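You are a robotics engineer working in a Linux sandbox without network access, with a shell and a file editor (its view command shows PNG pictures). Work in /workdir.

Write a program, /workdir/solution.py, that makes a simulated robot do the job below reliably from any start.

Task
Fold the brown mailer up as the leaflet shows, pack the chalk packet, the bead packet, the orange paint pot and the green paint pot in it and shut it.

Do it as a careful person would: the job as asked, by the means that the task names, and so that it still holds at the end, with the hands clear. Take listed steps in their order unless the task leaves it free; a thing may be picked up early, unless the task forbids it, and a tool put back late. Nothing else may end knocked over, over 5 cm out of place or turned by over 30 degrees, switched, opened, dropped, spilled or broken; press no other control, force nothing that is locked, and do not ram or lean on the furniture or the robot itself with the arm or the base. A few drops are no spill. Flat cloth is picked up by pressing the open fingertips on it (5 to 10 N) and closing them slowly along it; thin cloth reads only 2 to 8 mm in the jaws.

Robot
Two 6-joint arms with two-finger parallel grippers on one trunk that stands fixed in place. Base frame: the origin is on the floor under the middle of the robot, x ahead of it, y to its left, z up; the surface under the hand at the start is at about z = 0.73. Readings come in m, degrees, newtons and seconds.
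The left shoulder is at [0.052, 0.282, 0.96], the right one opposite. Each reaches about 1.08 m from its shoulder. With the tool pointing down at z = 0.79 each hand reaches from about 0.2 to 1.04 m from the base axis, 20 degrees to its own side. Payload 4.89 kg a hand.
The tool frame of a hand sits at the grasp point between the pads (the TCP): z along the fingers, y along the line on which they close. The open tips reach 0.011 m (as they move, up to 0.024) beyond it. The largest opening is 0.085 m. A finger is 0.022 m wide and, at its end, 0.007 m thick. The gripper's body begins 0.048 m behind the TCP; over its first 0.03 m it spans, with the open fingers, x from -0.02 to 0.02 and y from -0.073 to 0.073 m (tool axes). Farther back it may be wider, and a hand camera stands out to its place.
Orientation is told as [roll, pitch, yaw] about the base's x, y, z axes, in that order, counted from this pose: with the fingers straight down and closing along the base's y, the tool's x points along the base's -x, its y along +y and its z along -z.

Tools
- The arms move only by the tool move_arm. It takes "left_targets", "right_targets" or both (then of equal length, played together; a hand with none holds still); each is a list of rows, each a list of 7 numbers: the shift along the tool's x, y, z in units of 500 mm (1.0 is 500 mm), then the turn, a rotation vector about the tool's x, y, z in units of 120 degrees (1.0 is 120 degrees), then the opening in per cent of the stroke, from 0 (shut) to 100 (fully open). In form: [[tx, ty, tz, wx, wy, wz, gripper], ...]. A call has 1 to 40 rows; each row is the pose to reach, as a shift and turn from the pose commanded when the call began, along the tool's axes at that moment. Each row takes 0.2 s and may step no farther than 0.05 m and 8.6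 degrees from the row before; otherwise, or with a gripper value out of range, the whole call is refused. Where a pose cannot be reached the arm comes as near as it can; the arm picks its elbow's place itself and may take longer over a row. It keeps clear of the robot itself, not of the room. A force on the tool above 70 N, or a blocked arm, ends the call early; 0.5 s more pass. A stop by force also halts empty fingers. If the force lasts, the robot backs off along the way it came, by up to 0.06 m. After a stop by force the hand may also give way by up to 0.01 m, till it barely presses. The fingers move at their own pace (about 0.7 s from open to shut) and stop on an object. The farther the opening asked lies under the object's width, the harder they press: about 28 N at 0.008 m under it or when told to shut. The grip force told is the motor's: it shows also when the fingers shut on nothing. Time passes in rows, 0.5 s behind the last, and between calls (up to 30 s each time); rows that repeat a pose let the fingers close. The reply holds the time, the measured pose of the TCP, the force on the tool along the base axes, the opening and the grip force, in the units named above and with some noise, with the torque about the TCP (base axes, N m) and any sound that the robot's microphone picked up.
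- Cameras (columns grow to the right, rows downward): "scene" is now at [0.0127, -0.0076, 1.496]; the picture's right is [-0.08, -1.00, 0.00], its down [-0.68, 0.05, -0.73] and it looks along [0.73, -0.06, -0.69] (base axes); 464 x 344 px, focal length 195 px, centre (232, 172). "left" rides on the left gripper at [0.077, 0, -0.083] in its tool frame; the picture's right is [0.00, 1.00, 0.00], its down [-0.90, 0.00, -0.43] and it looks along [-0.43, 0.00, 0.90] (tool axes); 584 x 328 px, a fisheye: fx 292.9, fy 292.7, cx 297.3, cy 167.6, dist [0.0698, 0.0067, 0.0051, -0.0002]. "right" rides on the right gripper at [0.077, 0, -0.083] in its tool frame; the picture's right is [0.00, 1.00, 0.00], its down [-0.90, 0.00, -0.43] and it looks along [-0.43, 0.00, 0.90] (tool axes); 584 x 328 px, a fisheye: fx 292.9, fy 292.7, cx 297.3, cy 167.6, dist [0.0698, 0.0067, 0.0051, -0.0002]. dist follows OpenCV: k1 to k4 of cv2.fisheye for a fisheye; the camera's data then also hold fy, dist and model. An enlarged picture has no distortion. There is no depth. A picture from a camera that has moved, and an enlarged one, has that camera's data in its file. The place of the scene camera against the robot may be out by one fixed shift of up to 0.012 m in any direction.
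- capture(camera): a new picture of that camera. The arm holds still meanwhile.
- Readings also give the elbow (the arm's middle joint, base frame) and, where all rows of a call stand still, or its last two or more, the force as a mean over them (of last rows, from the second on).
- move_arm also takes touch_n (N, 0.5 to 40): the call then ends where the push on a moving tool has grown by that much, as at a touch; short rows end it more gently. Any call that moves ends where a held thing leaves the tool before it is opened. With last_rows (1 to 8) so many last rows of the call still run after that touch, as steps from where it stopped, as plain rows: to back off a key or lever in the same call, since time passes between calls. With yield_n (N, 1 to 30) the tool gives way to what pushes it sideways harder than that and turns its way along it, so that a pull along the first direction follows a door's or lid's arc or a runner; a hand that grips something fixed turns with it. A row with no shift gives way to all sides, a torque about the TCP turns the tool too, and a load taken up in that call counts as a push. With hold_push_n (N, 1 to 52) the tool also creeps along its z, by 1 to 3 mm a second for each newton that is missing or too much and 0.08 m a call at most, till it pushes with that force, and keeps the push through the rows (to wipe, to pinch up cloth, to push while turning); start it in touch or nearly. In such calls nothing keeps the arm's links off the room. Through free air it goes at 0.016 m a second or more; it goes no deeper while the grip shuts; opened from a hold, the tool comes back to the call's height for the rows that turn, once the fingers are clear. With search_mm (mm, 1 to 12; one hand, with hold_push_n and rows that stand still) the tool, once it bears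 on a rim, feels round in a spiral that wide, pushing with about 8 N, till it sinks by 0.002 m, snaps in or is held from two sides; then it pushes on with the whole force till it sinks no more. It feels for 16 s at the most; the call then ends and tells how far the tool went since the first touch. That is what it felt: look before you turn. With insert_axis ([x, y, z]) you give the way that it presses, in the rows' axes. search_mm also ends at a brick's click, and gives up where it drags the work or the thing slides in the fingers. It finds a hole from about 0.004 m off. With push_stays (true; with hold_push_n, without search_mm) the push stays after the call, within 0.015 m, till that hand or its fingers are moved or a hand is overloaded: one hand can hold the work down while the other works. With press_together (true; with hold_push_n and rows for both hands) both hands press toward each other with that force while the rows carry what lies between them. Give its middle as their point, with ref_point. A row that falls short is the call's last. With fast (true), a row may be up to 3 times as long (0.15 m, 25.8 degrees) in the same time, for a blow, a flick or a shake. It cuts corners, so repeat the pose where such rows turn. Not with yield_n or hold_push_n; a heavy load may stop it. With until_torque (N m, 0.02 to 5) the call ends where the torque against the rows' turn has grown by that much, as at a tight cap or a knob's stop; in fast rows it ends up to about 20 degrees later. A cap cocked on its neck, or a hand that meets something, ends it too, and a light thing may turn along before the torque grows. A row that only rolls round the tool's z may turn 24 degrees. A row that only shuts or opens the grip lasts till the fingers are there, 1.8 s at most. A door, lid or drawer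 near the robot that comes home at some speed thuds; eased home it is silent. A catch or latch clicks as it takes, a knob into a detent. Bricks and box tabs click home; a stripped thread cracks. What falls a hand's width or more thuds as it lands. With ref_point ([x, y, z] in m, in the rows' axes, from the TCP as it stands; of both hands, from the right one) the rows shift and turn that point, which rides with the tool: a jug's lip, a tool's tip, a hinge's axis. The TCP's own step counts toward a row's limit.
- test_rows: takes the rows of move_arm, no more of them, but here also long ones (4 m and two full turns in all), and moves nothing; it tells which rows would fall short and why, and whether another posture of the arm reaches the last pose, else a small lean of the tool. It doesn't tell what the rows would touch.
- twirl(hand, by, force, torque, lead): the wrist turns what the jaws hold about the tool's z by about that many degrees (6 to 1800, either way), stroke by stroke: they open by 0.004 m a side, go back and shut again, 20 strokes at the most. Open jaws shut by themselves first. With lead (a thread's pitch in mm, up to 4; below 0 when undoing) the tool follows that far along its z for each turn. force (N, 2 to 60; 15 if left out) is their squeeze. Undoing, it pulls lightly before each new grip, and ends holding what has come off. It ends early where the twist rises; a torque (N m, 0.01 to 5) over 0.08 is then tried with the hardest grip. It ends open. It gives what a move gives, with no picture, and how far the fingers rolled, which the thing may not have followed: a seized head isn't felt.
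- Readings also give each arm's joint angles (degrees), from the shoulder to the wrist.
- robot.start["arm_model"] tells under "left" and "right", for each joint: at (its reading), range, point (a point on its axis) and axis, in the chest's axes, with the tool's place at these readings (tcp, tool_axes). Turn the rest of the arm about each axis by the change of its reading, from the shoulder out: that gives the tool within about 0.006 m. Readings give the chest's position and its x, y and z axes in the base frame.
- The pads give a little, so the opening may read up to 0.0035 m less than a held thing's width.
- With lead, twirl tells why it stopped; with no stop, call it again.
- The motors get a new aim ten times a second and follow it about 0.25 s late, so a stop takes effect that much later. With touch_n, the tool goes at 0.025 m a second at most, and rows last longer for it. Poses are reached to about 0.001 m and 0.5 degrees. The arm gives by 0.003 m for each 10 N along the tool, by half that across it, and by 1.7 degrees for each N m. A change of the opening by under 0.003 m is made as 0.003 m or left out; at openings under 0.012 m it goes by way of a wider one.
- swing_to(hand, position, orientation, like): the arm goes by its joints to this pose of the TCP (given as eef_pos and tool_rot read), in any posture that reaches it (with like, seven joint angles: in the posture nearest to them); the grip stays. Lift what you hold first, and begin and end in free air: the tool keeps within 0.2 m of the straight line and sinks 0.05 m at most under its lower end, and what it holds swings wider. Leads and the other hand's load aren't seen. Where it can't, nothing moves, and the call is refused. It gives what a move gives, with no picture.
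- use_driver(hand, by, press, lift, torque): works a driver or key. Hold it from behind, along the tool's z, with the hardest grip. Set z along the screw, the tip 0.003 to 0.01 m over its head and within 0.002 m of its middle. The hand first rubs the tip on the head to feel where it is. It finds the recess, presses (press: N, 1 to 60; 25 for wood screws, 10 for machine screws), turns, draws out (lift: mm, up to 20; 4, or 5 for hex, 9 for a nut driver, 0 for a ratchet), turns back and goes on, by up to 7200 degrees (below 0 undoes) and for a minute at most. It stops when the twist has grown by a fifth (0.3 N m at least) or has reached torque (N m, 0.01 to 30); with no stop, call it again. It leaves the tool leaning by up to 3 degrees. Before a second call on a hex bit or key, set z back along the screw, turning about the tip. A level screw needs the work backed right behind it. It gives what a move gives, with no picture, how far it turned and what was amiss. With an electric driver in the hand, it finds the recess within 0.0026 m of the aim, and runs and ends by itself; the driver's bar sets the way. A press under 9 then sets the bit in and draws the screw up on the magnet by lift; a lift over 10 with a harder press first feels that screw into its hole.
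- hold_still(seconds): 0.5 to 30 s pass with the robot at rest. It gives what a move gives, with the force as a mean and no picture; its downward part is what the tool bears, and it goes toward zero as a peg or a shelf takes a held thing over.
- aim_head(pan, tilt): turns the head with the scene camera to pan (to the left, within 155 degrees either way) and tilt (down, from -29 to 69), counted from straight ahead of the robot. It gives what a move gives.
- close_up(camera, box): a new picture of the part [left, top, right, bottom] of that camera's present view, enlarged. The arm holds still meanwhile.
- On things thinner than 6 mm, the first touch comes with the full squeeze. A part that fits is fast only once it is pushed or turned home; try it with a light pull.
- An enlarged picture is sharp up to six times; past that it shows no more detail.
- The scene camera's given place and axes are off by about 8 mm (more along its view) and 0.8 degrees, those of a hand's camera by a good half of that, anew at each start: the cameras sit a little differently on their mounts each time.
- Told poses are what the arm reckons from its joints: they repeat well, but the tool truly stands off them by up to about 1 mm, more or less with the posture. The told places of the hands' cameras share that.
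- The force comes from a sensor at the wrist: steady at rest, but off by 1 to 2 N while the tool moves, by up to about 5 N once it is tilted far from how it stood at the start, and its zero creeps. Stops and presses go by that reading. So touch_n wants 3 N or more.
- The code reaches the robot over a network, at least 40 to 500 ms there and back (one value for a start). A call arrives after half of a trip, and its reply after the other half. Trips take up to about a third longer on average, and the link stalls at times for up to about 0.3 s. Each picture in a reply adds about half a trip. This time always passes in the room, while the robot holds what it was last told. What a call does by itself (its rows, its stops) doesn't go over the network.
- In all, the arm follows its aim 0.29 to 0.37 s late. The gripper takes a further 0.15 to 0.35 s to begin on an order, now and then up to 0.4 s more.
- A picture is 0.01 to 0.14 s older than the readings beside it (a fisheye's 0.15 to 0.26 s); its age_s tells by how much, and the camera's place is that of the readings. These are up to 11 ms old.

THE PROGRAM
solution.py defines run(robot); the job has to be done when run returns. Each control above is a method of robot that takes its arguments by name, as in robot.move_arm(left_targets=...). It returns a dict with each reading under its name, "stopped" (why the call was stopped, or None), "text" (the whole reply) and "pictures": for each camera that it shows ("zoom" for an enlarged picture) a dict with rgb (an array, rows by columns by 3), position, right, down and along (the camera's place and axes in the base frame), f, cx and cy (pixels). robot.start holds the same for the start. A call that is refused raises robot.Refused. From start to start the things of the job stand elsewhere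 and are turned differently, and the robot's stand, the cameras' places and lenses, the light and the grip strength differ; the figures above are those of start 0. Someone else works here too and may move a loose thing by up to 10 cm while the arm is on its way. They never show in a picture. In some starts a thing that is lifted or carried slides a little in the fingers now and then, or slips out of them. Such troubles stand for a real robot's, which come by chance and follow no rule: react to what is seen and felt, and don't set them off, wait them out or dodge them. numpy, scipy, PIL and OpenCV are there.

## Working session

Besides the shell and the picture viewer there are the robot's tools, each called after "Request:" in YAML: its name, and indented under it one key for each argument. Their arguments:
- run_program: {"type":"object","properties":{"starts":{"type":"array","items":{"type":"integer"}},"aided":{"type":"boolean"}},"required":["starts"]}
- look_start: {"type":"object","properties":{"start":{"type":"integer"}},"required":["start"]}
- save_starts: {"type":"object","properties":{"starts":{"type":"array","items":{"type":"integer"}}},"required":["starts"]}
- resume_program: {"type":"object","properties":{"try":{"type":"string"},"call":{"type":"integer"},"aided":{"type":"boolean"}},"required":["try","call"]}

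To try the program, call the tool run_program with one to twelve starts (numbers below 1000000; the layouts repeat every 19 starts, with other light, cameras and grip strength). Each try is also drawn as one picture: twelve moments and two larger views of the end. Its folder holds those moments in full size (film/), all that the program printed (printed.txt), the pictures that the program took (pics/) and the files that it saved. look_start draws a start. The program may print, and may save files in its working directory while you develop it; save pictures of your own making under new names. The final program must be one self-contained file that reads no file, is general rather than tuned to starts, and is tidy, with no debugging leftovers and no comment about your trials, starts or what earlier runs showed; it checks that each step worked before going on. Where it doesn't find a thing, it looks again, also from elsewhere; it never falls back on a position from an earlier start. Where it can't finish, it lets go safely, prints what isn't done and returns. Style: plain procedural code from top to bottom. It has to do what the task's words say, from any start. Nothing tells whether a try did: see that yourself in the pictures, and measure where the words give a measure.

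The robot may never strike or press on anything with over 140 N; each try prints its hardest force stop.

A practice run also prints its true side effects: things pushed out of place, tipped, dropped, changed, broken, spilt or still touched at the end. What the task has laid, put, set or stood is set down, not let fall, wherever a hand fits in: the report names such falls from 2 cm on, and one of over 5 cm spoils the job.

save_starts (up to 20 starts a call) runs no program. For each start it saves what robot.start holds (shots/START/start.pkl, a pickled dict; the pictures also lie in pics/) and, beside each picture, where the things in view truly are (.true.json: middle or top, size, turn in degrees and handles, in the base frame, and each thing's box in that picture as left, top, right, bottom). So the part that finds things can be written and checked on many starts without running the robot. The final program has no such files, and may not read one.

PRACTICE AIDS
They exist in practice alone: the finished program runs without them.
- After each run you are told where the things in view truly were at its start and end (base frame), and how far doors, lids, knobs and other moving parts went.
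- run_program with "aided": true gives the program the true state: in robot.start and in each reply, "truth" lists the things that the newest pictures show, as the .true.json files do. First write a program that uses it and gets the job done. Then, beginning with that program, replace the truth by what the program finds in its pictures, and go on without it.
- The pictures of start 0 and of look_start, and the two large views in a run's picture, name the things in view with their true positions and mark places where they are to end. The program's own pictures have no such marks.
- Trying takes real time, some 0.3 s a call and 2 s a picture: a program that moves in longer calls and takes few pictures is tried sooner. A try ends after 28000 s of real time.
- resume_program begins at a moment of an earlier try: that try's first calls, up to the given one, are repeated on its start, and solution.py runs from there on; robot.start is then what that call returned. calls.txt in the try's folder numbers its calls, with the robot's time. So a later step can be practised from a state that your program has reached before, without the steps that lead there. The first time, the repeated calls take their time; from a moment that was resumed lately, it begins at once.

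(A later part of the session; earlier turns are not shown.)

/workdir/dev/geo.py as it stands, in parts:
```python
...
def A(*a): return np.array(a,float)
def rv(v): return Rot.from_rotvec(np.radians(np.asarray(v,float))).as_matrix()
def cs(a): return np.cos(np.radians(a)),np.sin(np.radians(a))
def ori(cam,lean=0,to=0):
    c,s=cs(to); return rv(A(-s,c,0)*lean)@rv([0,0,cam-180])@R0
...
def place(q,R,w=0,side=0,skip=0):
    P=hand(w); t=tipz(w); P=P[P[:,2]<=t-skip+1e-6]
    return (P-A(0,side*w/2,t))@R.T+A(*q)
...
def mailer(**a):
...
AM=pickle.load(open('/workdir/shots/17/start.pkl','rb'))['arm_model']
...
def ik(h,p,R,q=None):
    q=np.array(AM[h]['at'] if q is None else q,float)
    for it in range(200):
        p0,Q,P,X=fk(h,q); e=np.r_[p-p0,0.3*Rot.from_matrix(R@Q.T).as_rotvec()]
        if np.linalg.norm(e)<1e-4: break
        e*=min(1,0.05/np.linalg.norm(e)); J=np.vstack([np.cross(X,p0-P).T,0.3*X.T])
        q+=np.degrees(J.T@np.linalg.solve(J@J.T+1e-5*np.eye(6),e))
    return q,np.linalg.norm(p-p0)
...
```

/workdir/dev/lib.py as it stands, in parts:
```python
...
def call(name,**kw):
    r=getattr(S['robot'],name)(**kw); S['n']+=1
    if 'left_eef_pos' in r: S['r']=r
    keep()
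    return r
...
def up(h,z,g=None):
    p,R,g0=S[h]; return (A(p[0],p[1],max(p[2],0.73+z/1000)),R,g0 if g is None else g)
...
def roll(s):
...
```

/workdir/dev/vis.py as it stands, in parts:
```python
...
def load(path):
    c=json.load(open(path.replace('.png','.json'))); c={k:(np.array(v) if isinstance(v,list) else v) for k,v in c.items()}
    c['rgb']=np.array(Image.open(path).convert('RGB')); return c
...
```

```bash
mkdir -p /workdir/dev/src; cd /workdir/dev/src; cat > a_head.py <<'E'
"""Fold the brown mailer, pack the four goods in it and shut it.

Lengths are in mm, angles in degrees. Most places are given in the mailer's own frame: the origin
lies on the table under the middle of its floor, X points to the lid, Y to the left and Z up.
"""
import cv2
import numpy as np
from scipy.optimize import least_squares
from scipy.spatial.transform import Rotation

TABLE = 730.0
CARD = 2.7
WALL = 65.3
LID = 113.0
LID_HINGE = np.array([59.0, 0.0, 66.6])
HAND = {1: 'left', -1: 'right'}
SIDE = {'left': 1, 'right': -1}
OTHER = {'left': 'right', 'right': 'left'}
DOWN = np.diag([-1.0, 1.0, -1.0])

# What the program knows: the robot, its last reply, each hand's commanded pose, the mailer's place
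# and fold angles ('box'), the corrections of the camera mounts and the map of the table.
S = {}


# ---------------------------------------------------------------- geometry

def vec(*values):
    return np.array(values, float)


def cos_sin(angle):
    return np.cos(np.radians(angle)), np.sin(np.radians(angle))


def heading(angle):
    return vec(*cos_sin(angle), 0)


def azimuth(v):
    return np.degrees(np.arctan2(v[1], v[0]))


def wrap(angle, about=0.0):
    return (angle - about + 180) % 360 - 180 + about


def turn(rotvec):
    return cv2.Rodrigues(np.radians(np.asarray(rotvec, float)))[0]


def rotvec(R):
    return np.degrees(Rotation.from_matrix(R).as_rotvec())


def frame(box=None):
    """Axes and origin of the mailer's frame."""
    box = box or S['box']
    return turn([0, 0, box['yaw']]), vec(box['x'], box['y'], TABLE)


def to_base(q, box=None):
    R, origin = frame(box)
    return np.asarray(q, float) @ R.T + origin


def to_box(p, box=None):
    R, origin = frame(box)
    return (np.asarray(p, float) - origin) @ R


def blank_panels():
    """The flat blank: for each panel its parent, a point on its crease, the crease's axis and its outline."""
    def whole(half):
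        return half + [(x, -y) for x, y in half[::-1]]

    ear = [(62, 87.3), (122.5, 87.3), (120.5, 117.5), (106, 142.5), (65, 142.5), (62, 139.5)]
    wing = [(126.5, 80), (232.5, 80), (213, 135.3), (176, 135.3), (164, 129.5), (153, 122), (140, 110),
            (131, 96)]
    panels = {
        'floor': (None, (0, 0), (0, 0), whole([(-59, 90.7), (59, 90.7)])),
        'front': ('floor', (-59, 0), (0, 1),
                  whole([(-113.3, 2), (-116.5, 7.8), (-124.3, 11), (-124.3, 88), (-59, 88)])),
        'back': ('floor', (59, 0), (0, -1), whole([(59, 88), (124.3, 88)])),
        'lid': ('back', (124.3, 0), (0, -1), whole([(124.3, 80), (237.3, 80)])),
        'tuck': ('lid', (237.3, 0), (0, -1),
                 whole([(237.3, 75), (275.5, 75), (286.5, 72), (294.5, 64), (297.5, 53)]))}
    for s, side in HAND.items():
        for name, parent, y, outline in (
                ('front ear', 'front', 87.3, [(-x, y) for x, y in ear]),
                ('back ear', 'back', 87.3, ear),
                ('wing', 'lid', 80, wing),
                ('outer', 'floor', 90.7, [(-60.7, 90.7), (60.7, 90.7), (60.7, 155.8), (-60.7, 155.8)]),
                ('top', side + ' outer', 155.8, [(-56.5, 155.8), (56.5, 155.8), (56.2, 162.7), (-56.2, 162.7)]),
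                ('inner', side + ' top', 162.7, [(-56.2, 162.7), (56.2, 162.7), (53.5, 226), (-53.5, 226)])):
            panels[f'{side} {name}'] = (parent, (0, s * y), (s, 0), [(u, s * v) for u, v in outline])
    return panels


def rim_points(outline, step=4.0):
    """Points along an outline, on the card's lower and upper face."""
    corners = np.array(outline, float)
    points = []
    for a, b in zip(corners, np.roll(corners, -1, 0)):
        points += list(np.linspace(a, b, int(np.linalg.norm(b - a) / step) + 1, endpoint=False))
    return np.array([[(x, y, 0), (x, y, CARD)] for x, y in points])


PANELS = blank_panels()
RIMS = {name: rim_points(panel[3]) for name, panel in PANELS.items()}


def folded_rims(box):
    """The panels' rims in the base frame, for the place and the fold angles in box."""
    frames = {None: frame(box)}
    for name, (parent, point, axis, _) in PANELS.items():
        R, t = frames[parent]
        fold, pivot = turn(vec(*axis, 0) * box.get(name, 0)), vec(*point, CARD / 2)
        frames[name] = (R @ fold, R @ (pivot - fold @ pivot) + t)
    return [RIMS[name] @ frames[name][0].T + frames[name][1] for name in PANELS]


E
cat > c_vision.py <<'E'
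# ---------------------------------------------------------------- seeing

def as_view(camera, picture, mount_axes):
    """A picture with its camera's data; 'warm' tells card from table whatever the shading."""
    rgb = picture['rgb'].astype(np.float32)
    light = rgb.sum(2)
    return dict(camera=camera, rgb=rgb, light=light, warm=(rgb[..., 0] - rgb[..., 2]) / (light + 20),
                position=1000 * vec(*picture['position']), mount_axes=mount_axes,
                axes=np.column_stack([picture[k] for k in ('right', 'down', 'along')]),
                focal=vec(picture['f'], picture.get('fy', picture['f'])),
                centre=vec(picture['cx'], picture['cy']) - 0.5,
                dist=picture['dist'] if picture.get('model') == 'fisheye' else None)


def camera_pose(view, mounts=None):
    fix = vec(*[(mounts or S['mounts']).get((view['camera'], k), 0) for k in range(6)])
    M = view['mount_axes']
    return view['position'] + M @ fix[:3], turn(M @ fix[3:]) @ view['axes']


def project(view, points, mounts=None):
    position, axes = camera_pose(view, mounts)
    d = (points - position) @ axes
    if view['dist'] is None:
        scale = 1 / np.maximum(d[..., 2], 1)
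    else:
        r = np.hypot(d[..., 0], d[..., 1]) + 1e-9
        angle = np.minimum(np.arctan2(r, d[..., 2]), 1.5)
        scale = angle * np.polyval([*view['dist'][::-1], 1], angle ** 2) / r
    return view['centre'] + view['focal'] * d[..., :2] * scale[..., None]


def sample(image, pixels, outside=np.nan):
    pixels = pixels.astype(np.float32)
    return cv2.remap(image, pixels[..., 0], pixels[..., 1], cv2.INTER_LINEAR,
                     borderMode=cv2.BORDER_CONSTANT, borderValue=[outside] * 3)


def take(camera, centre=None, half=0):
    """A new picture; with centre, an enlarged one that shows half mm to each side of that point."""
    if centre is None:
        picture = call('capture', camera=camera)['pictures'][camera]
    else:
        whole = S['whole']
        u, v = project(whole, centre)
        size = whole['focal'][0] * half / ((centre - whole['position']) @ whole['axes'][:, 2])
        height, width = whole['light'].shape
        box = np.clip([u - size, v - 0.74 * size, u + size, v + 0.74 * size], 0, [width, height] * 2)
        picture = call('close_up', camera=camera, box=[int(b) for b in box])['pictures']['zoom']
    return as_view(camera, picture, np.eye(3) if camera == 'scene' else measured(camera)[1])


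def silhouette(rims, shape):
    mask = np.zeros(shape, np.uint8)
    for rim in rims:
        for ring in (rim[:, 0], rim.mean(1), rim[:, 1]):
            cv2.fillPoly(mask, [np.round(np.clip(ring, -4000, 4000) * 8).astype(np.int32)], 1, shift=3)
    return cv2.morphologyEx(mask, cv2.MORPH_CLOSE, np.ones((3, 3), np.uint8))


def match_edges(view, known, span):
    """Pair the model's silhouette with the steps from card to table within span pixels of it.

    Gives the rim points' indices, their normals and targets in the picture, and how many were sought.
    """
    rims = [project(view, rim, known) for rim in folded_rims(known)]
    mask = silhouette(rims, view['light'].shape)
    pairs = np.concatenate(rims)
    along = np.concatenate([np.roll(r[:, 1], -1, 0) - np.roll(r[:, 1], 1, 0) for r in rims])
    normals = along[:, ::-1] * [1, -1] / (np.linalg.norm(along, axis=1, keepdims=True) + 1e-9)
    normals, index = np.vstack([normals, -normals]), np.tile(np.arange(len(pairs)), 2)
    face = np.einsum('ijk,ik->ij', pairs[index], normals).argmax(1)
    points = pairs[index, face]

    def across(image, offsets):
        return sample(image, points[:, None] + normals[:, None] * offsets[:, None])

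    on_outline = across(mask.astype(np.float32), vec(2.2, 3.5, 5)).sum(1) < 0.2
    near = cv2.dilate(mask, np.ones((61, 61), np.uint8)) > 0
    if on_outline.sum() < 20 or not mask.any():
        return index[:0], normals[:0], points[:0], 1
    index, normals, points = (2 * index + face)[on_outline], normals[on_outline], points[on_outline]
    table_level, card_level = np.percentile(view['warm'][near & (mask == 0)], 25), \
        np.percentile(view['warm'][mask > 0], 70)
    table_light = np.median(view['light'][near & (mask == 0)])
    offsets = np.arange(-span - 4, span + 4.1)
    card = (across(view['warm'], offsets) - table_level) / max(card_level - table_level, 0.08)
    windows = np.lib.stride_tricks.sliding_window_view(np.nan_to_num(card, nan=0.5), 9, 1)
    lights = np.lib.stride_tricks.sliding_window_view(np.nan_to_num(across(view['light'], offsets)), 9, 1)
    inside, outside = windows[..., :2].mean(2), windows[..., 7:].mean(2)
    clear = (inside > 0.65) & (inside < 1.8) & (np.abs(outside) < 0.4) & \
        (lights[..., 6:].min(2) > 0.35 * table_light)
    step = np.clip(windows, 0, 1) @ vec(0, 1, 2, 2, 0, -2, -2, -1, 0) / 5
    score = np.where(clear, step - 0.3 * np.abs(offsets[4:-4]) / span, 0)
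    rows, best = np.arange(len(index)), score.argmax(1)
    found = score[rows, best] > 0.3
    inside, outside = inside[rows, best, None], outside[rows, best, None]
    share = (windows[rows, best, 2:7] - outside) / np.maximum(inside - outside, 0.2)
    shift = offsets[4:-4][best] + np.clip(share, 0, 1).sum(1) - 2.5
    return index[found], normals[found], (points + normals * shift[:, None])[found], len(index)


def fit_model(views, start, loose, spans=(16, 10, 6, 3, 3)):
    """Fit the values named in loose (each with its expected spread) to the outlines in the views.

    Gives the fitted values, their standard errors and the share of the outline that was matched.
    """
    names, spread = list(loose), vec(*loose.values())
    change = np.zeros(len(names))

    def values(change):
        return {**start, **{k: start.get(k, 0) + d for k, d in zip(names, change * spread)}}

    def misses(change):
        known = values(change)
        points = np.concatenate(folded_rims(known)).reshape(-1, 3)
        return np.concatenate([((project(view, points[index], known) - targets) * normals).sum(1)
                               for view, (index, normals, targets, _) in zip(views, matches)])

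    for span in spans:
        matches = [match_edges(view, values(change), span) for view in views]
        miss = misses(change)
        J = np.column_stack([(misses(change + 0.01 * e) - miss) / 0.01 for e in np.eye(len(names))])
        update = np.zeros(len(names))
        for scale in span * vec(0.8, 0.5, 0.3, 0.2, 0.2):
            weight = 0.25 / (1 + ((miss + J @ update) / scale) ** 2) ** 2
            normal = J.T @ (J * weight[:, None]) + np.eye(len(names))
            update = -np.linalg.solve(normal, J.T @ (weight * miss) + change)
        change = change + update
    errors = dict(zip(names, spread * np.sqrt(np.diag(np.linalg.inv(normal)))))
    return values(change), errors, (np.abs(misses(change)) < 1.3).sum() / sum(m[3] for m in matches)


CELL = 4.0
MAP_CORNER = vec(300, -700)
MAP_SHAPE = (250, 375)


def map_points(height=0.0):
    rows, cols = np.indices(MAP_SHAPE)
    return np.dstack([MAP_CORNER[0] + CELL * rows, MAP_CORNER[1] + CELL * cols,
                      np.full(MAP_SHAPE, TABLE + height)])


def from_above(view, key, height=0.0):
    return sample(view[key], project(view, map_points(height)))


def shadow_on_map(view, box):
    """The map's cells that the mailer hides from the camera."""
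    eye = camera_pose(view)[0]
    rims = [eye + (rim - eye) * (TABLE - eye[2]) / (rim[..., 2:] - eye[2]) for rim in folded_rims(box)]
    return silhouette([((rim[..., :2] - MAP_CORNER) / CELL)[..., ::-1] for rim in rims], MAP_SHAPE)


def search_mailer(view, yaws):
    """The rough place of the mailer: where its silhouette best covers card and has table round it."""
    warm = from_above(view, 'warm')
    table_level = np.nanpercentile(warm[70:190, 100:300], 30)
    card = np.nan_to_num(np.clip((warm - table_level - 0.08) / 0.04, -1, 1)).astype(np.float32)
    card[from_above(view, 'light') < 110] = 0
    best = (-np.inf, None)
    for yaw in yaws:
        box = {**S['box'], 'yaw': yaw}
        mask = shadow_on_map(view, box)
        band = cv2.dilate(mask, np.ones((13, 13), np.uint8)) - mask
        left, top, width, height = cv2.boundingRect(band)
        pattern = (mask / mask.sum() - band / band.sum())[top:top + height, left:left + width]
        _, score, _, (col, row) = cv2.minMaxLoc(cv2.matchTemplate(card, pattern.astype(np.float32), cv2.TM_CCORR))
        if score > best[0]:
            best = (score, {**box, 'x': box['x'] + CELL * (row - top), 'y': box['y'] + CELL * (col - left)})
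    return best[1]


E
cd ..; cat > t1.py <<'E'
import sys,pickle,json,time,numpy as np
exec(open('src/a_head.py').read()+open('src/c_vision.py').read())
import vis
np.set_printoptions(precision=1,suppress=True,linewidth=200)
def truth(n):
    t=json.load(open(f'../shots/{n}/pics/000_scene.true.json')); t=t if isinstance(t,list) else t['things']
    m=[x for x in t if x['name']=='brown mailer'][0]; return vec(m['centre'][0]*1000,m['centre'][1]*1000,m['yaw']+90)
def draw(view,known,span=3,k=1):
    im=cv2.resize(view['rgb'].astype(np.uint8),None,fx=k,fy=k,interpolation=cv2.INTER_CUBIC)
    for r in folded_rims(known):
        for p in project(view,r[:,1],known): cv2.circle(im,tuple(np.round((p+.5)*k-.5).astype(int).clip(-9999,9999)),0,(0,0,255),-1)
    for p in match_edges(view,known,span)[2]: cv2.circle(im,tuple(np.round((p+.5)*k-.5).astype(int)),0,(255,0,0),-1)
    return im
if __name__=='__main__':
  ims=[]
  for n in range(19):
    s=pickle.load(open(f'../shots/{n}/start.pkl','rb')); S['mounts']={}; S['box']=dict(x=750,y=150,yaw=0)
    v=as_view('scene',s['pictures']['scene'],np.eye(3)); t=time.time()
    b=search_mailer(v,range(0,360,5)); t1=time.time()
    k,e,q=fit_model([v],b,dict(x=20,y=20,yaw=5),(4,3,3))
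    T=truth(n); print(n,vec(b['x'],b['y'],wrap(b['yaw']))-T,vec(k['x'],k['y'],wrap(k['yaw']))-T,round(q,2),round(t1-t,1),round(time.time()-t1,1))
  print({k:(v if k!='rgb' else 0) for k,v in s['pictures']['left'].items()})
E
python3 t1.py
```

```text
0 [ 2. -7.  2.] [ 2.2 -5.8  0. ] 0.99 0.2 0.0
1 [12. -5.  1.] [12.5 -3.7  1.2] 0.82 0.2 0.0
2 [ 1.  9. -2.] [-0.7  8.9  0.2] 0.73 0.2 0.0
3 [11. -9.  1.] [13.1 -5.7  0.1] 0.75 0.2 0.0
4 [-20.   5.   0.] [-20.    6.9  -0.5] 0.78 0.2 0.0
5 [  7. -30.   0.] [  7.5 -27.9  -0.3] 0.98 0.2 0.0
6 [15. -6.  2.] [14.4 -2.8  0.5] 0.84 0.2 0.0
7 [12.  0. -1.] [11.1 -1.   0.6] 0.87 0.2 0.0
8 [ 2.  4. -1.] [ 1.4  5.7 -0. ] 0.71 0.2 0.0
9 [-17.   8.  -3.] [-13.8   6.6  -0.5] 0.94 0.2 0.0
10 [ 8. 10.  2.] [ 7.  13.5  0.2] 1.0 0.2 0.0
11 [10. -5.  2.] [ 6.6 -5.   0. ] 0.96 0.2 0.0
12 [ -7. -10.   2.] [-7.9 -8.8  0. ] 0.82 0.2 0.0
13 [13. -8. -1.] [13.  -8.4 -0. ] 0.99 0.2 0.0
14 [ 11. -13.  -3.] [  5.3 -18.6  -0. ] 0.54 0.2 0.0
15 [16. -3. -1.] [10.5 -3.4  0.3] 0.7 0.2 0.0
16 [-13.  -3.  -2.] [-14.6  -5.1   0.5] 0.71 0.2 0.0
17 [-6.  8. -2.] [-3.2  5.  -0.7] 0.94 0.2 0.0
18 [19. 11. -1.] [19.9  6.2  0.1] 0.63 0.2 0.0
{'position': array([0.5, 0.3, 1.1]), 'right': array([-0.,  1.,  0.]), 'down': array([0.9, 0. , 0.4]), 'along': array([ 0.4,  0. , -0.9]), 'f': 292.9, 'cx': 297.3, 'cy': 167.6, 'fy': 292.7, 'dist': array([ 0.1,  0. ,  0. , -0. ]), 'model': 'fisheye', 'age_s': 0.176, 'rgb': 0}
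```

```bash
cd /workdir/dev; grep -h "STOP\|!!" ../runs/*/printed.txt | cut -c1-260 | sed 's/[0-9]\+/N/g' | sort | uniq -c | sort -rn | head -12; python3 - <<'E'
from geo import *
print({k:np.round(v,3).tolist() for k,v in AM['left'].items() if k in('point','axis','tcp')})
# max wrist distance for key orientations
for name,R in (('vert',ori(180)),('R43',ori(180,43,-88)),('R25',ori(270,25,270)),('F18',ori(180,18,180)),('B20',ori(270,30,-45)),('R40',ori(280,40,280))):
  for z in (0.76,0.87,1.03):
    for az in (40,):
        lo,hi=0.5,1.3
        for i in range(10):
            d=(lo+hi)/2; p=A(0.06+d*cs(az)[0],-0.42+d*cs(az)[1],z); q,e=ik('right',p,R)
            if e<5e-4 and q[3]>8: lo=d
            else: hi=d
        p=A(0.06+lo*cs(az)[0],-0.42+lo*cs(az)[1],z); w=p-R[:,2]*0.242
        print(name,z,round(lo,3),round(np.linalg.norm(w-A(0.06,-0.42,0.96)),3),end=' | ')
  print()
E
```

```text
      8    !! {'stops so far': 'N, the hardest at N N'}
      7    !! {'the right forearm leant on something, up to N N': '', 'hardest press of base, trunk or arm so far': 'N N'}
      6    !! {'right hand out of reach, approached as far as the arm can': 'row N (row N: the arm would meet the other arm; short by N.N m and N.N degrees)'}
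      5    !!STOP stopped in row N (right hand): the arm was blocked (forearm on something outside); the commanded pose is now the measured one
      2 [N] touchR t=N.N | L [ N.  N.N N.N] e=[-N.N -N.N -N.N] F=[ N.N -N.  -N. ] w=N.N | R [-N.N -N.N  N.N] e=[N.N N.N N. ] F=[ N.N -N.N  N.N] w=N.N STOP stopped in row N (right hand): the force on the tool changed by as muc
      2    !!STOP stopped in row N (left hand): the held thing left the tool; the commanded pose is now the measured one
      2    !! {'the right forearm leant on something, up to N N': ''}
      2    !! {'left hand out of reach, approached as far as the arm can': 'row N (row N: joint N at its end (N is at the shoulder); short by N.N m and N.N degrees)'}
      2    !! {'heard': 'click, click'}
      1 [N] touchR t=N.N | L [N.  N.N N.N] e=[ N.   N.  -N.N] F=[ N.N -N.N -N.N] w=N.N | R [-N.  -N.N  N.N] e=[-N.N  N.N  N. ] F=[-N.N -N.N  N. ] w=N.N STOP stopped in row N (right hand): the force on the tool changed by as muc
      1 [N] touchR t=N.N | L [-N.N N.N N.N] e=[-N.N  N.   N. ] F=[N.N N.N N. ] w=N.N | R [  -N.N -N.N   N.N] e=[N. N. N.] F=[N.N N.N N.N] w=N.N STOP stopped in row N (right hand): the force on the tool changed by as much as was asked; the commanded pose now lies 
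      1 [N] touchR t=N.N | L [-N.N  N.N  N.N] e=[-N.N -N.N -N.N] F=[ N.N -N.N -N.N] w=N.N | R [-N.   -N.N   N. ] e=[N.  N.N N. ] F=[-N.N  N.   N.N] w=N.N STOP stopped in row N (right hand): the force on the tool changed by as muc
{'point': [[0.06, 0.42, 0.0], [0.039, 0.284, 0.0], [0.039, 0.284, 0.0], [0.125, 0.403, 0.42], [0.489, 0.346, 0.286], [0.47, 0.22, 0.286], [0.568, 0.205, 0.186]], 'axis': [[0.0, 0.0, -1.0], [0.154, 0.988, 0.0], [0.0, 0.0, 0.0], [0.154, 0.988, 0.0], [-0.154, -0.988, 0.0], [0.988, -0.154, -0.001], [0.001, -0.001, 1.0]], 'tcp': [0.568, 0.205, 0.044]}
vert 0.76 0.923 0.924 | vert 0.87 0.91 0.923 | vert 1.03 0.863 0.918 | 
R43 0.76 1.009 0.917 | R43 0.87 1.009 0.921 | R43 1.03 0.983 0.924 | 
R25 0.76 0.984 0.922 | R25 0.87 0.977 0.924 | R25 1.03 0.939 0.923 | 
F18 0.76 0.977 0.922 | F18 0.87 0.97 0.924 | F18 1.03 0.93 0.924 | 
B20 0.76 0.903 0.922 | B20 0.87 0.892 0.919 | B20 1.03 0.846 0.909 | 
R40 0.76 0.99 0.922 | R40 0.87 0.987 0.924 | R40 1.03 0.955 0.924 | 
```

```bash
cd /workdir/dev; cat > g2.py <<'E'
from geo import *
M=mailer(Lid=-21,RO=40,RT=10,RI=20,LO=90,LT=20,LI=90,rfe=82,rbe=82)
def forkp(y,z,lean,w,x=0,tilt=0): return place((x,y,z),rv([0,-tilt,0])@ori(180,lean,90),w,-1)
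others=np.vstack([forkp(58,99,50,55),forkp(48,72.5,30,52),forkp(53,48,10,41,-8,6),forkp(68,32,0,25,-18,13),place((-24,88,22),ori(180,18,180),9),place((0,92,107),ori(180),3)])
out=[]
for cam in (180,210,240,270):
  for lean,az in ((15,270),(20,270),(25,270),(30,270),(20,240),(25,240)):
    for x,y in ((-8,-30),(-8,-15),(0,0),(5,-15)):
        P=place((x,y,6),ori(cam,lean,az),0,skip=12); n=near(P,{k:v for k,v in M.items() if k!='base'},60); n.pop('table',0)
        k=min(n,key=n.get); out.append((min(n[k],dist(P,others)-15),k,n[k],round(dist(P,others)),cam,lean,az,x,y))
for o in sorted(out,reverse=True)[:8]: print(o)
print('fork end'); M=mailer(Lid=-21,F=84,B=84)
for k in ((53,48,10,41,-8,6),(68,32,0,25,-18,13),(80,23,0,15,-24,18),(83.5,22,0,9,-24,18),(83.5,22,0,9,-20,16)): print(k,near(forkp(*k),{k:M[k] for k in('F','B','Lid','lw','base')},25))
print('front ear')
M=mailer(Lid=-21,LO=0,LT=0,LI=0,lbe=85,rfe=-38,rbe=-38,RO=0,RT=0,RI=0)
for r in (42,36,32,28):
    o=[]
    for b in (0,30,60,75,90,105,120,135,148):
        az=180-b; R=ori(az,14,az); c,sn=cs(b); u=A(sn,c,0); n=A(-c,sn,0); d=1.35+7*abs(R[:,1]@n)+10*abs(R[:,0]@n)
        P=place(A(-59,87,9)+u*r+n*d,R,0); o.append((round(dist(P,M['lbe'])),round(dist(P,M['F']))))
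    print(r,o)
E
python3 g2.py
```

```text
(1.1, 'F', 1.1, 20, 240, 15, 270, -8, -30)
(0.3, 'F', 0.3, 21, 270, 15, 270, -8, -30)
(-0.1, 'rbe', -0.1, 29, 240, 20, 270, -8, -30)
(-0.1, 'F', -0.1, 31, 270, 20, 270, -8, -30)
(-0.2, 'F', -0.2, 52, 270, 30, 270, -8, -30)
(-0.2, 'F', -0.2, 27, 270, 25, 270, -8, -15)
(-0.2, 'F', -0.2, 17, 240, 25, 240, 5, -15)
(-0.3, 'F', -0.3, 42, 270, 25, 270, -8, -30)
fork end
(53, 48, 10, 41, -8, 6) {}
(68, 32, 0, 25, -18, 13) {'F': 18.0}
(80, 23, 0, 15, -24, 18) {'F': 5.4, 'base': 16.9, 'table': 19.6}
(83.5, 22, 0, 9, -24, 18) {'F': 5.2, 'base': 15.9, 'table': 18.6}
(83.5, 22, 0, 9, -20, 16) {'F': 10.9, 'base': 16.3, 'table': 19.0}
front ear
42 [(66, 6), (52, 5), (29, 5), (15, 5), (3, 5), (1, 5), (0, 6), (8, 6), (14, 6)]
36 [(66, 4), (52, 3), (30, 3), (15, 3), (6, 3), (2, 3), (1, 4), (7, 4), (14, 4)]
32 [(65, 3), (52, 3), (30, 2), (16, 2), (7, 2), (3, 2), (1, 3), (7, 3), (14, 3)]
28 [(65, 3), (52, 3), (30, 2), (17, 2), (9, 2), (4, 3), (1, 3), (7, 3), (15, 3)]
```

```bash
cd /workdir/dev; cat > g2.py <<'E'
from geo import *
import itertools
def clear(P,trees): return {k:round(float(t.query(P,distance_upper_bound=40)[0].min())-1.35,1) for k,t in trees.items()}
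def best(e,b):
    me,ot=('lfe','lbe') if e<0 else ('lbe','lfe')
    M=mailer(Lid=-21,LO=0,LT=0,LI=0,RO=0,RT=0,RI=0,**{me:b,ot:90}); T={k:cKDTree(M[k]) for k in ('F','B',ot,'Lid','lw')}; own=cKDTree(M[me])
    c,sn=cs(b); u=A(-e*sn,c,0); n=A(e*c,sn,0); an=np.degrees(np.arctan2(n[1],n[0])); out=[]
    for r,dc,lean,dl in itertools.product((30,44),(-60,-30,0,30,60),(8,16,25,35,45),(-90,-60,-30,0,30,60,90)):
        R=ori(an+dc,lean,an+dl); d=1.35+7*abs(R[:,1]@n)+10*abs(R[:,0]@n)
        P=place(A(e*59,87,11)+u*r+n*d,R,0,skip=30); P=P[P[:,2]<260][::2]
        o=clear(P,T); o['own']=round(float(own.query(P,distance_upper_bound=40)[0].min())+3,1); k=min(o,key=o.get)
        out.append((o[k],k,r,'cam',round(an+dc),'lean',lean,round(an+dl)))
    print(e,b,sorted(out,reverse=True)[:3])
for e in (-1,1):
    for b in (105,120,135,152): best(e,b)
E
python3 g2.py
```

```text
-1 105 [(19.2, 'lbe', 30, 'cam', 135, 'lean', 45, 75), (18.3, 'lbe', 44, 'cam', 45, 'lean', 45, 105), (18.0, 'own', 30, 'cam', 45, 'lean', 45, 105)]
-1 120 [(14.6, 'lbe', 30, 'cam', 60, 'lean', 45, 90), (13.6, 'lbe', 30, 'cam', 30, 'lean', 45, 90), (11.1, 'F', 30, 'cam', 90, 'lean', 45, 90)]
-1 135 [(5.9, 'F', 30, 'cam', 45, 'lean', 45, 105), (4.8, 'own', 44, 'cam', 15, 'lean', 45, 105), (4.8, 'own', 30, 'cam', 15, 'lean', 35, 105)]
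-1 152 [(6.1, 'F', 30, 'cam', 28, 'lean', 45, 88), (4.7, 'F', 30, 'cam', -2, 'lean', 35, 88), (4.3, 'own', 44, 'cam', -2, 'lean', 25, 88)]
1 105 [(14.3, 'lfe', 30, 'cam', 135, 'lean', 45, 105), (13.5, 'lw', 44, 'cam', 105, 'lean', 45, 75), (12.8, 'lw', 44, 'cam', 165, 'lean', 45, 75)]
1 120 [(11.7, 'B', 30, 'cam', 180, 'lean', 45, 90), (10.8, 'lw', 30, 'cam', 120, 'lean', 45, 90), (6.4, 'lw', 30, 'cam', 120, 'lean', 35, 90)]
1 135 [(8.5, 'lfe', 30, 'cam', 195, 'lean', 45, 105), (7.5, 'own', 30, 'cam', 195, 'lean', 35, 105), (4.6, 'own', 44, 'cam', 195, 'lean', 35, 225)]
1 152 [(9.5, 'lfe', 44, 'cam', 182, 'lean', 35, 212), (7.5, 'lfe', 44, 'cam', 152, 'lean', 25, 182), (7.4, 'lfe', 44, 'cam', 182, 'lean', 25, 212)]
```

```bash
cd /workdir; ls; ls dev dev/src; cat dev/src/a_head.py
```

```text
dev
pics
runs
shots
solution.py
start0
dev:
chain.py
e1.py
e2.py
e3.py
e4.py
e5.py
e6.py
e7.py
e8.py
g1.py
g2.py
geo.py
lib.py
mk.sh
src
t1.py
v0.py
vis.py

dev/src:
a_head.py
c_vision.py
"""Fold the brown mailer, pack the four goods in it and shut it.

Lengths are in mm, angles in degrees. Most places are given in the mailer's own frame: the origin
lies on the table under the middle of its floor, X points to the lid, Y to the left and Z up.
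"""
import cv2
import numpy as np
from scipy.optimize import least_squares
from scipy.spatial.transform import Rotation

TABLE = 730.0
CARD = 2.7
WALL = 65.3
LID = 113.0
LID_HINGE = np.array([59.0, 0.0, 66.6])
HAND = {1: 'left', -1: 'right'}
SIDE = {'left': 1, 'right': -1}
OTHER = {'left': 'right', 'right': 'left'}
DOWN = np.diag([-1.0, 1.0, -1.0])

# What the program knows: the robot, its last reply, each hand's commanded pose, the mailer's place
# and fold angles ('box'), the corrections of the camera mounts and the map of the table.
S = {}


# ---------------------------------------------------------------- geometry

def vec(*values):
    return np.array(values, float)


def cos_sin(angle):
    return np.cos(np.radians(angle)), np.sin(np.radians(angle))


def heading(angle):
    return vec(*cos_sin(angle), 0)


def azimuth(v):
    return np.degrees(np.arctan2(v[1], v[0]))


def wrap(angle, about=0.0):
    return (angle - about + 180) % 360 - 180 + about


def turn(rotvec):
    return cv2.Rodrigues(np.radians(np.asarray(rotvec, float)))[0]


def rotvec(R):
    return np.degrees(Rotation.from_matrix(R).as_rotvec())


def frame(box=None):
    """Axes and origin of the mailer's frame."""
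    box = box or S['box']
    return turn([0, 0, box['yaw']]), vec(box['x'], box['y'], TABLE)


def to_base(q, box=None):
    R, origin = frame(box)
    return np.asarray(q, float) @ R.T + origin


def to_box(p, box=None):
    R, origin = frame(box)
    return (np.asarray(p, float) - origin) @ R


def blank_panels():
    """The flat blank: for each panel its parent, a point on its crease, the crease's axis and its outline."""
    def whole(half):
        return half + [(x, -y) for x, y in half[::-1]]

    ear = [(62, 87.3), (122.5, 87.3), (120.5, 117.5), (106, 142.5), (65, 142.5), (62, 139.5)]
    wing = [(126.5, 80), (232.5, 80), (213, 135.3), (176, 135.3), (164, 129.5), (153, 122), (140, 110),
            (131, 96)]
    panels = {
        'floor': (None, (0, 0), (0, 0), whole([(-59, 90.7), (59, 90.7)])),
        'front': ('floor', (-59, 0), (0, 1),
                  whole([(-113.3, 2), (-116.5, 7.8), (-124.3, 11), (-124.3, 88), (-59, 88)])),
        'back': ('floor', (59, 0), (0, -1), whole([(59, 88), (124.3, 88)])),
        'lid': ('back', (124.3, 0), (0, -1), whole([(124.3, 80), (237.3, 80)])),
        'tuck': ('lid', (237.3, 0), (0, -1),
                 whole([(237.3, 75), (275.5, 75), (286.5, 72), (294.5, 64), (297.5, 53)]))}
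    for s, side in HAND.items():
        for name, parent, y, outline in (
                ('front ear', 'front', 87.3, [(-x, y) for x, y in ear]),
                ('back ear', 'back', 87.3, ear),
                ('wing', 'lid', 80, wing),
                ('outer', 'floor', 90.7, [(-60.7, 90.7), (60.7, 90.7), (60.7, 155.8), (-60.7, 155.8)]),
                ('top', side + ' outer', 155.8, [(-56.5, 155.8), (56.5, 155.8), (56.2, 162.7), (-56.2, 162.7)]),
                ('inner', side + ' top', 162.7, [(-56.2, 162.7), (56.2, 162.7), (53.5, 226), (-53.5, 226)])):
            panels[f'{side} {name}'] = (parent, (0, s * y), (s, 0), [(u, s * v) for u, v in outline])
    return panels


def rim_points(outline, step=4.0):
    """Points along an outline, on the card's lower and upper face."""
    corners = np.array(outline, float)
    points = []
    for a, b in zip(corners, np.roll(corners, -1, 0)):
        points += list(np.linspace(a, b, int(np.linalg.norm(b - a) / step) + 1, endpoint=False))
    return np.array([[(x, y, 0), (x, y, CARD)] for x, y in points])


PANELS = blank_panels()
RIMS = {name: rim_points(panel[3]) for name, panel in PANELS.items()}


def folded_rims(box):
    """The panels' rims in the base frame, for the place and the fold angles in box."""
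    frames = {None: frame(box)}
    for name, (parent, point, axis, _) in PANELS.items():
        R, t = frames[parent]
        fold, pivot = turn(vec(*axis, 0) * box.get(name, 0)), vec(*point, CARD / 2)
        frames[name] = (R @ fold, R @ (pivot - fold @ pivot) + t)
    return [RIMS[name] @ frames[name][0].T + frames[name][1] for name in PANELS]
```

```bash
cd /workdir; cat dev/src/c_vision.py; cat dev/t1.py
```

```text
# ---------------------------------------------------------------- seeing

def as_view(camera, picture, mount_axes):
    """A picture with its camera's data; 'warm' tells card from table whatever the shading."""
    rgb = picture['rgb'].astype(np.float32)
    light = rgb.sum(2)
    return dict(camera=camera, rgb=rgb, light=light, warm=(rgb[..., 0] - rgb[..., 2]) / (light + 20),
                position=1000 * vec(*picture['position']), mount_axes=mount_axes,
                axes=np.column_stack([picture[k] for k in ('right', 'down', 'along')]),
                focal=vec(picture['f'], picture.get('fy', picture['f'])),
                centre=vec(picture['cx'], picture['cy']) - 0.5,
                dist=picture['dist'] if picture.get('model') == 'fisheye' else None)


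def camera_pose(view, mounts=None):
    fix = vec(*[(mounts or S['mounts']).get((view['camera'], k), 0) for k in range(6)])
    M = view['mount_axes']
    return view['position'] + M @ fix[:3], turn(M @ fix[3:]) @ view['axes']


def project(view, points, mounts=None):
    position, axes = camera_pose(view, mounts)
    d = (points - position) @ axes
    if view['dist'] is None:
        scale = 1 / np.maximum(d[..., 2], 1)
    else:
        r = np.hypot(d[..., 0], d[..., 1]) + 1e-9
        angle = np.minimum(np.arctan2(r, d[..., 2]), 1.5)
        scale = angle * np.polyval([*view['dist'][::-1], 1], angle ** 2) / r
    return view['centre'] + view['focal'] * d[..., :2] * scale[..., None]


def sample(image, pixels, outside=np.nan):
    pixels = pixels.astype(np.float32)
    return cv2.remap(image, pixels[..., 0], pixels[..., 1], cv2.INTER_LINEAR,
                     borderMode=cv2.BORDER_CONSTANT, borderValue=[outside] * 3)


def take(camera, centre=None, half=0):
    """A new picture; with centre, an enlarged one that shows half mm to each side of that point."""
    if centre is None:
        picture = call('capture', camera=camera)['pictures'][camera]
    else:
        whole = S['whole']
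        u, v = project(whole, centre)
        size = whole['focal'][0] * half / ((centre - whole['position']) @ whole['axes'][:, 2])
        height, width = whole['light'].shape
        box = np.clip([u - size, v - 0.74 * size, u + size, v + 0.74 * size], 0, [width, height] * 2)
        picture = call('close_up', camera=camera, box=[int(b) for b in box])['pictures']['zoom']
    return as_view(camera, picture, np.eye(3) if camera == 'scene' else measured(camera)[1])


def silhouette(rims, shape):
    mask = np.zeros(shape, np.uint8)
    for rim in rims:
        for ring in (rim[:, 0], rim.mean(1), rim[:, 1]):
            cv2.fillPoly(mask, [np.round(np.clip(ring, -4000, 4000) * 8).astype(np.int32)], 1, shift=3)
    return cv2.morphologyEx(mask, cv2.MORPH_CLOSE, np.ones((3, 3), np.uint8))


def match_edges(view, known, span):
    """Pair the model's silhouette with the steps from card to table within span pixels of it.

    Gives the rim points' indices, their normals and targets in the picture, and how many were sought.
    """
    rims = [project(view, rim, known) for rim in folded_rims(known)]
    mask = silhouette(rims, view['light'].shape)
    pairs = np.concatenate(rims)
    along = np.concatenate([np.roll(r[:, 1], -1, 0) - np.roll(r[:, 1], 1, 0) for r in rims])
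    normals = along[:, ::-1] * [1, -1] / (np.linalg.norm(along, axis=1, keepdims=True) + 1e-9)
    normals, index = np.vstack([normals, -normals]), np.tile(np.arange(len(pairs)), 2)
    face = np.einsum('ijk,ik->ij', pairs[index], normals).argmax(1)
    points = pairs[index, face]

    def across(image, offsets):
        return sample(image, points[:, None] + normals[:, None] * offsets[:, None])

    on_outline = across(mask.astype(np.float32), vec(2.2, 3.5, 5)).sum(1) < 0.2
    near = cv2.dilate(mask, np.ones((61, 61), np.uint8)) > 0
    if on_outline.sum() < 20 or not mask.any():
        return index[:0], normals[:0], points[:0], 1
    index, normals, points = (2 * index + face)[on_outline], normals[on_outline], points[on_outline]
    table_level, card_level = np.percentile(view['warm'][near & (mask == 0)], 25), \
        np.percentile(view['warm'][mask > 0], 70)
    table_light = np.median(view['light'][near & (mask == 0)])
    offsets = np.arange(-span - 4, span + 4.1)
    card = (across(view['warm'], offsets) - table_level) / max(card_level - table_level, 0.08)
    windows = np.lib.stride_tricks.sliding_window_view(np.nan_to_num(card, nan=0.5), 9, 1)
    lights = np.lib.stride_tricks.sliding_window_view(np.nan_to_num(across(view['light'], offsets)), 9, 1)
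    inside, outside = windows[..., :2].mean(2), windows[..., 7:].mean(2)
    clear = (inside > 0.65) & (inside < 1.8) & (np.abs(outside) < 0.4) & \
        (lights[..., 6:].min(2) > 0.35 * table_light)
    step = np.clip(windows, 0, 1) @ vec(0, 1, 2, 2, 0, -2, -2, -1, 0) / 5
    score = np.where(clear, step - 0.3 * np.abs(offsets[4:-4]) / span, 0)
    rows, best = np.arange(len(index)), score.argmax(1)
    found = score[rows, best] > 0.3
    inside, outside = inside[rows, best, None], outside[rows, best, None]
    share = (windows[rows, best, 2:7] - outside) / np.maximum(inside - outside, 0.2)
    shift = offsets[4:-4][best] + np.clip(share, 0, 1).sum(1) - 2.5
    return index[found], normals[found], (points + normals * shift[:, None])[found], len(index)


def fit_model(views, start, loose, spans=(16, 10, 6, 3, 3)):
    """Fit the values named in loose (each with its expected spread) to the outlines in the views.

    Gives the fitted values, their standard errors and the share of the outline that was matched.
    """
    names, spread = list(loose), vec(*loose.values())
    change = np.zeros(len(names))

    def values(change):
        return {**start, **{k: start.get(k, 0) + d for k, d in zip(names, change * spread)}}

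    def misses(change):
        known = values(change)
        points = np.concatenate(folded_rims(known)).reshape(-1, 3)
        return np.concatenate([((project(view, points[index], known) - targets) * normals).sum(1)
                               for view, (index, normals, targets, _) in zip(views, matches)])

    for span in spans:
        matches = [match_edges(view, values(change), span) for view in views]
        miss = misses(change)
        J = np.column_stack([(misses(change + 0.01 * e) - miss) / 0.01 for e in np.eye(len(names))])
        update = np.zeros(len(names))
        for scale in span * vec(0.8, 0.5, 0.3, 0.2, 0.2):
            weight = 0.25 / (1 + ((miss + J @ update) / scale) ** 2) ** 2
            normal = J.T @ (J * weight[:, None]) + np.eye(len(names))
            update = -np.linalg.solve(normal, J.T @ (weight * miss) + change)
        change = change + update
    errors = dict(zip(names, spread * np.sqrt(np.diag(np.linalg.inv(normal)))))
    return values(change), errors, (np.abs(misses(change)) < 1.3).sum() / sum(m[3] for m in matches)


CELL = 4.0
MAP_CORNER = vec(300, -700)
MAP_SHAPE = (250, 375)


def map_points(height=0.0):
    rows, cols = np.indices(MAP_SHAPE)
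    return np.dstack([MAP_CORNER[0] + CELL * rows, MAP_CORNER[1] + CELL * cols,
                      np.full(MAP_SHAPE, TABLE + height)])


def from_above(view, key, height=0.0):
    return sample(view[key], project(view, map_points(height)))


def shadow_on_map(view, box):
    """The map's cells that the mailer hides from the camera."""
    eye = camera_pose(view)[0]
    rims = [eye + (rim - eye) * (TABLE - eye[2]) / (rim[..., 2:] - eye[2]) for rim in folded_rims(box)]
    return silhouette([((rim[..., :2] - MAP_CORNER) / CELL)[..., ::-1] for rim in rims], MAP_SHAPE)


def search_mailer(view, yaws):
    """The rough place of the mailer: where its silhouette best covers card and has table round it."""
    warm = from_above(view, 'warm')
    table_level = np.nanpercentile(warm[70:190, 100:300], 30)
    card = np.nan_to_num(np.clip((warm - table_level - 0.08) / 0.04, -1, 1)).astype(np.float32)
    card[from_above(view, 'light') < 110] = 0
    best = (-np.inf, None)
    for yaw in yaws:
        box = {**S['box'], 'yaw': yaw}
        mask = shadow_on_map(view, box)
        band = cv2.dilate(mask, np.ones((13, 13), np.uint8)) - mask
        left, top, width, height = cv2.boundingRect(band)
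        pattern = (mask / mask.sum() - band / band.sum())[top:top + height, left:left + width]
        _, score, _, (col, row) = cv2.minMaxLoc(cv2.matchTemplate(card, pattern.astype(np.float32), cv2.TM_CCORR))
        if score > best[0]:
            best = (score, {**box, 'x': box['x'] + CELL * (row - top), 'y': box['y'] + CELL * (col - left)})
    return best[1]


import sys,pickle,json,time,numpy as np
exec(open('src/a_head.py').read()+open('src/c_vision.py').read())
import vis
np.set_printoptions(precision=1,suppress=True,linewidth=200)
def truth(n):
    t=json.load(open(f'../shots/{n}/pics/000_scene.true.json')); t=t if isinstance(t,list) else t['things']
    m=[x for x in t if x['name']=='brown mailer'][0]; return vec(m['centre'][0]*1000,m['centre'][1]*1000,m['yaw']+90)
def draw(view,known,span=3,k=1):
    im=cv2.resize(view['rgb'].astype(np.uint8),None,fx=k,fy=k,interpolation=cv2.INTER_CUBIC)
    for r in folded_rims(known):
        for p in project(view,r[:,1],known): cv2.circle(im,tuple(np.round((p+.5)*k-.5).astype(int).clip(-9999,9999)),0,(0,0,255),-1)
    for p in match_edges(view,known,span)[2]: cv2.circle(im,tuple(np.round((p+.5)*k-.5).astype(int)),0,(255,0,0),-1)
    return im
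if __name__=='__main__':
  ims=[]
  for n in range(19):
    s=pickle.load(open(f'../shots/{n}/start.pkl','rb')); S['mounts']={}; S['box']=dict(x=750,y=150,yaw=0)
    v=as_view('scene',s['pictures']['scene'],np.eye(3)); t=time.time()
    b=search_mailer(v,range(0,360,5)); t1=time.time()
    k,e,q=fit_model([v],b,dict(x=20,y=20,yaw=5),(4,3,3))
    T=truth(n); print(n,vec(b['x'],b['y'],wrap(b['yaw']))-T,vec(k['x'],k['y'],wrap(k['yaw']))-T,round(q,2),round(t1-t,1),round(time.time()-t1,1))
  print({k:(v if k!='rgb' else 0) for k,v in s['pictures']['left'].items()})
```

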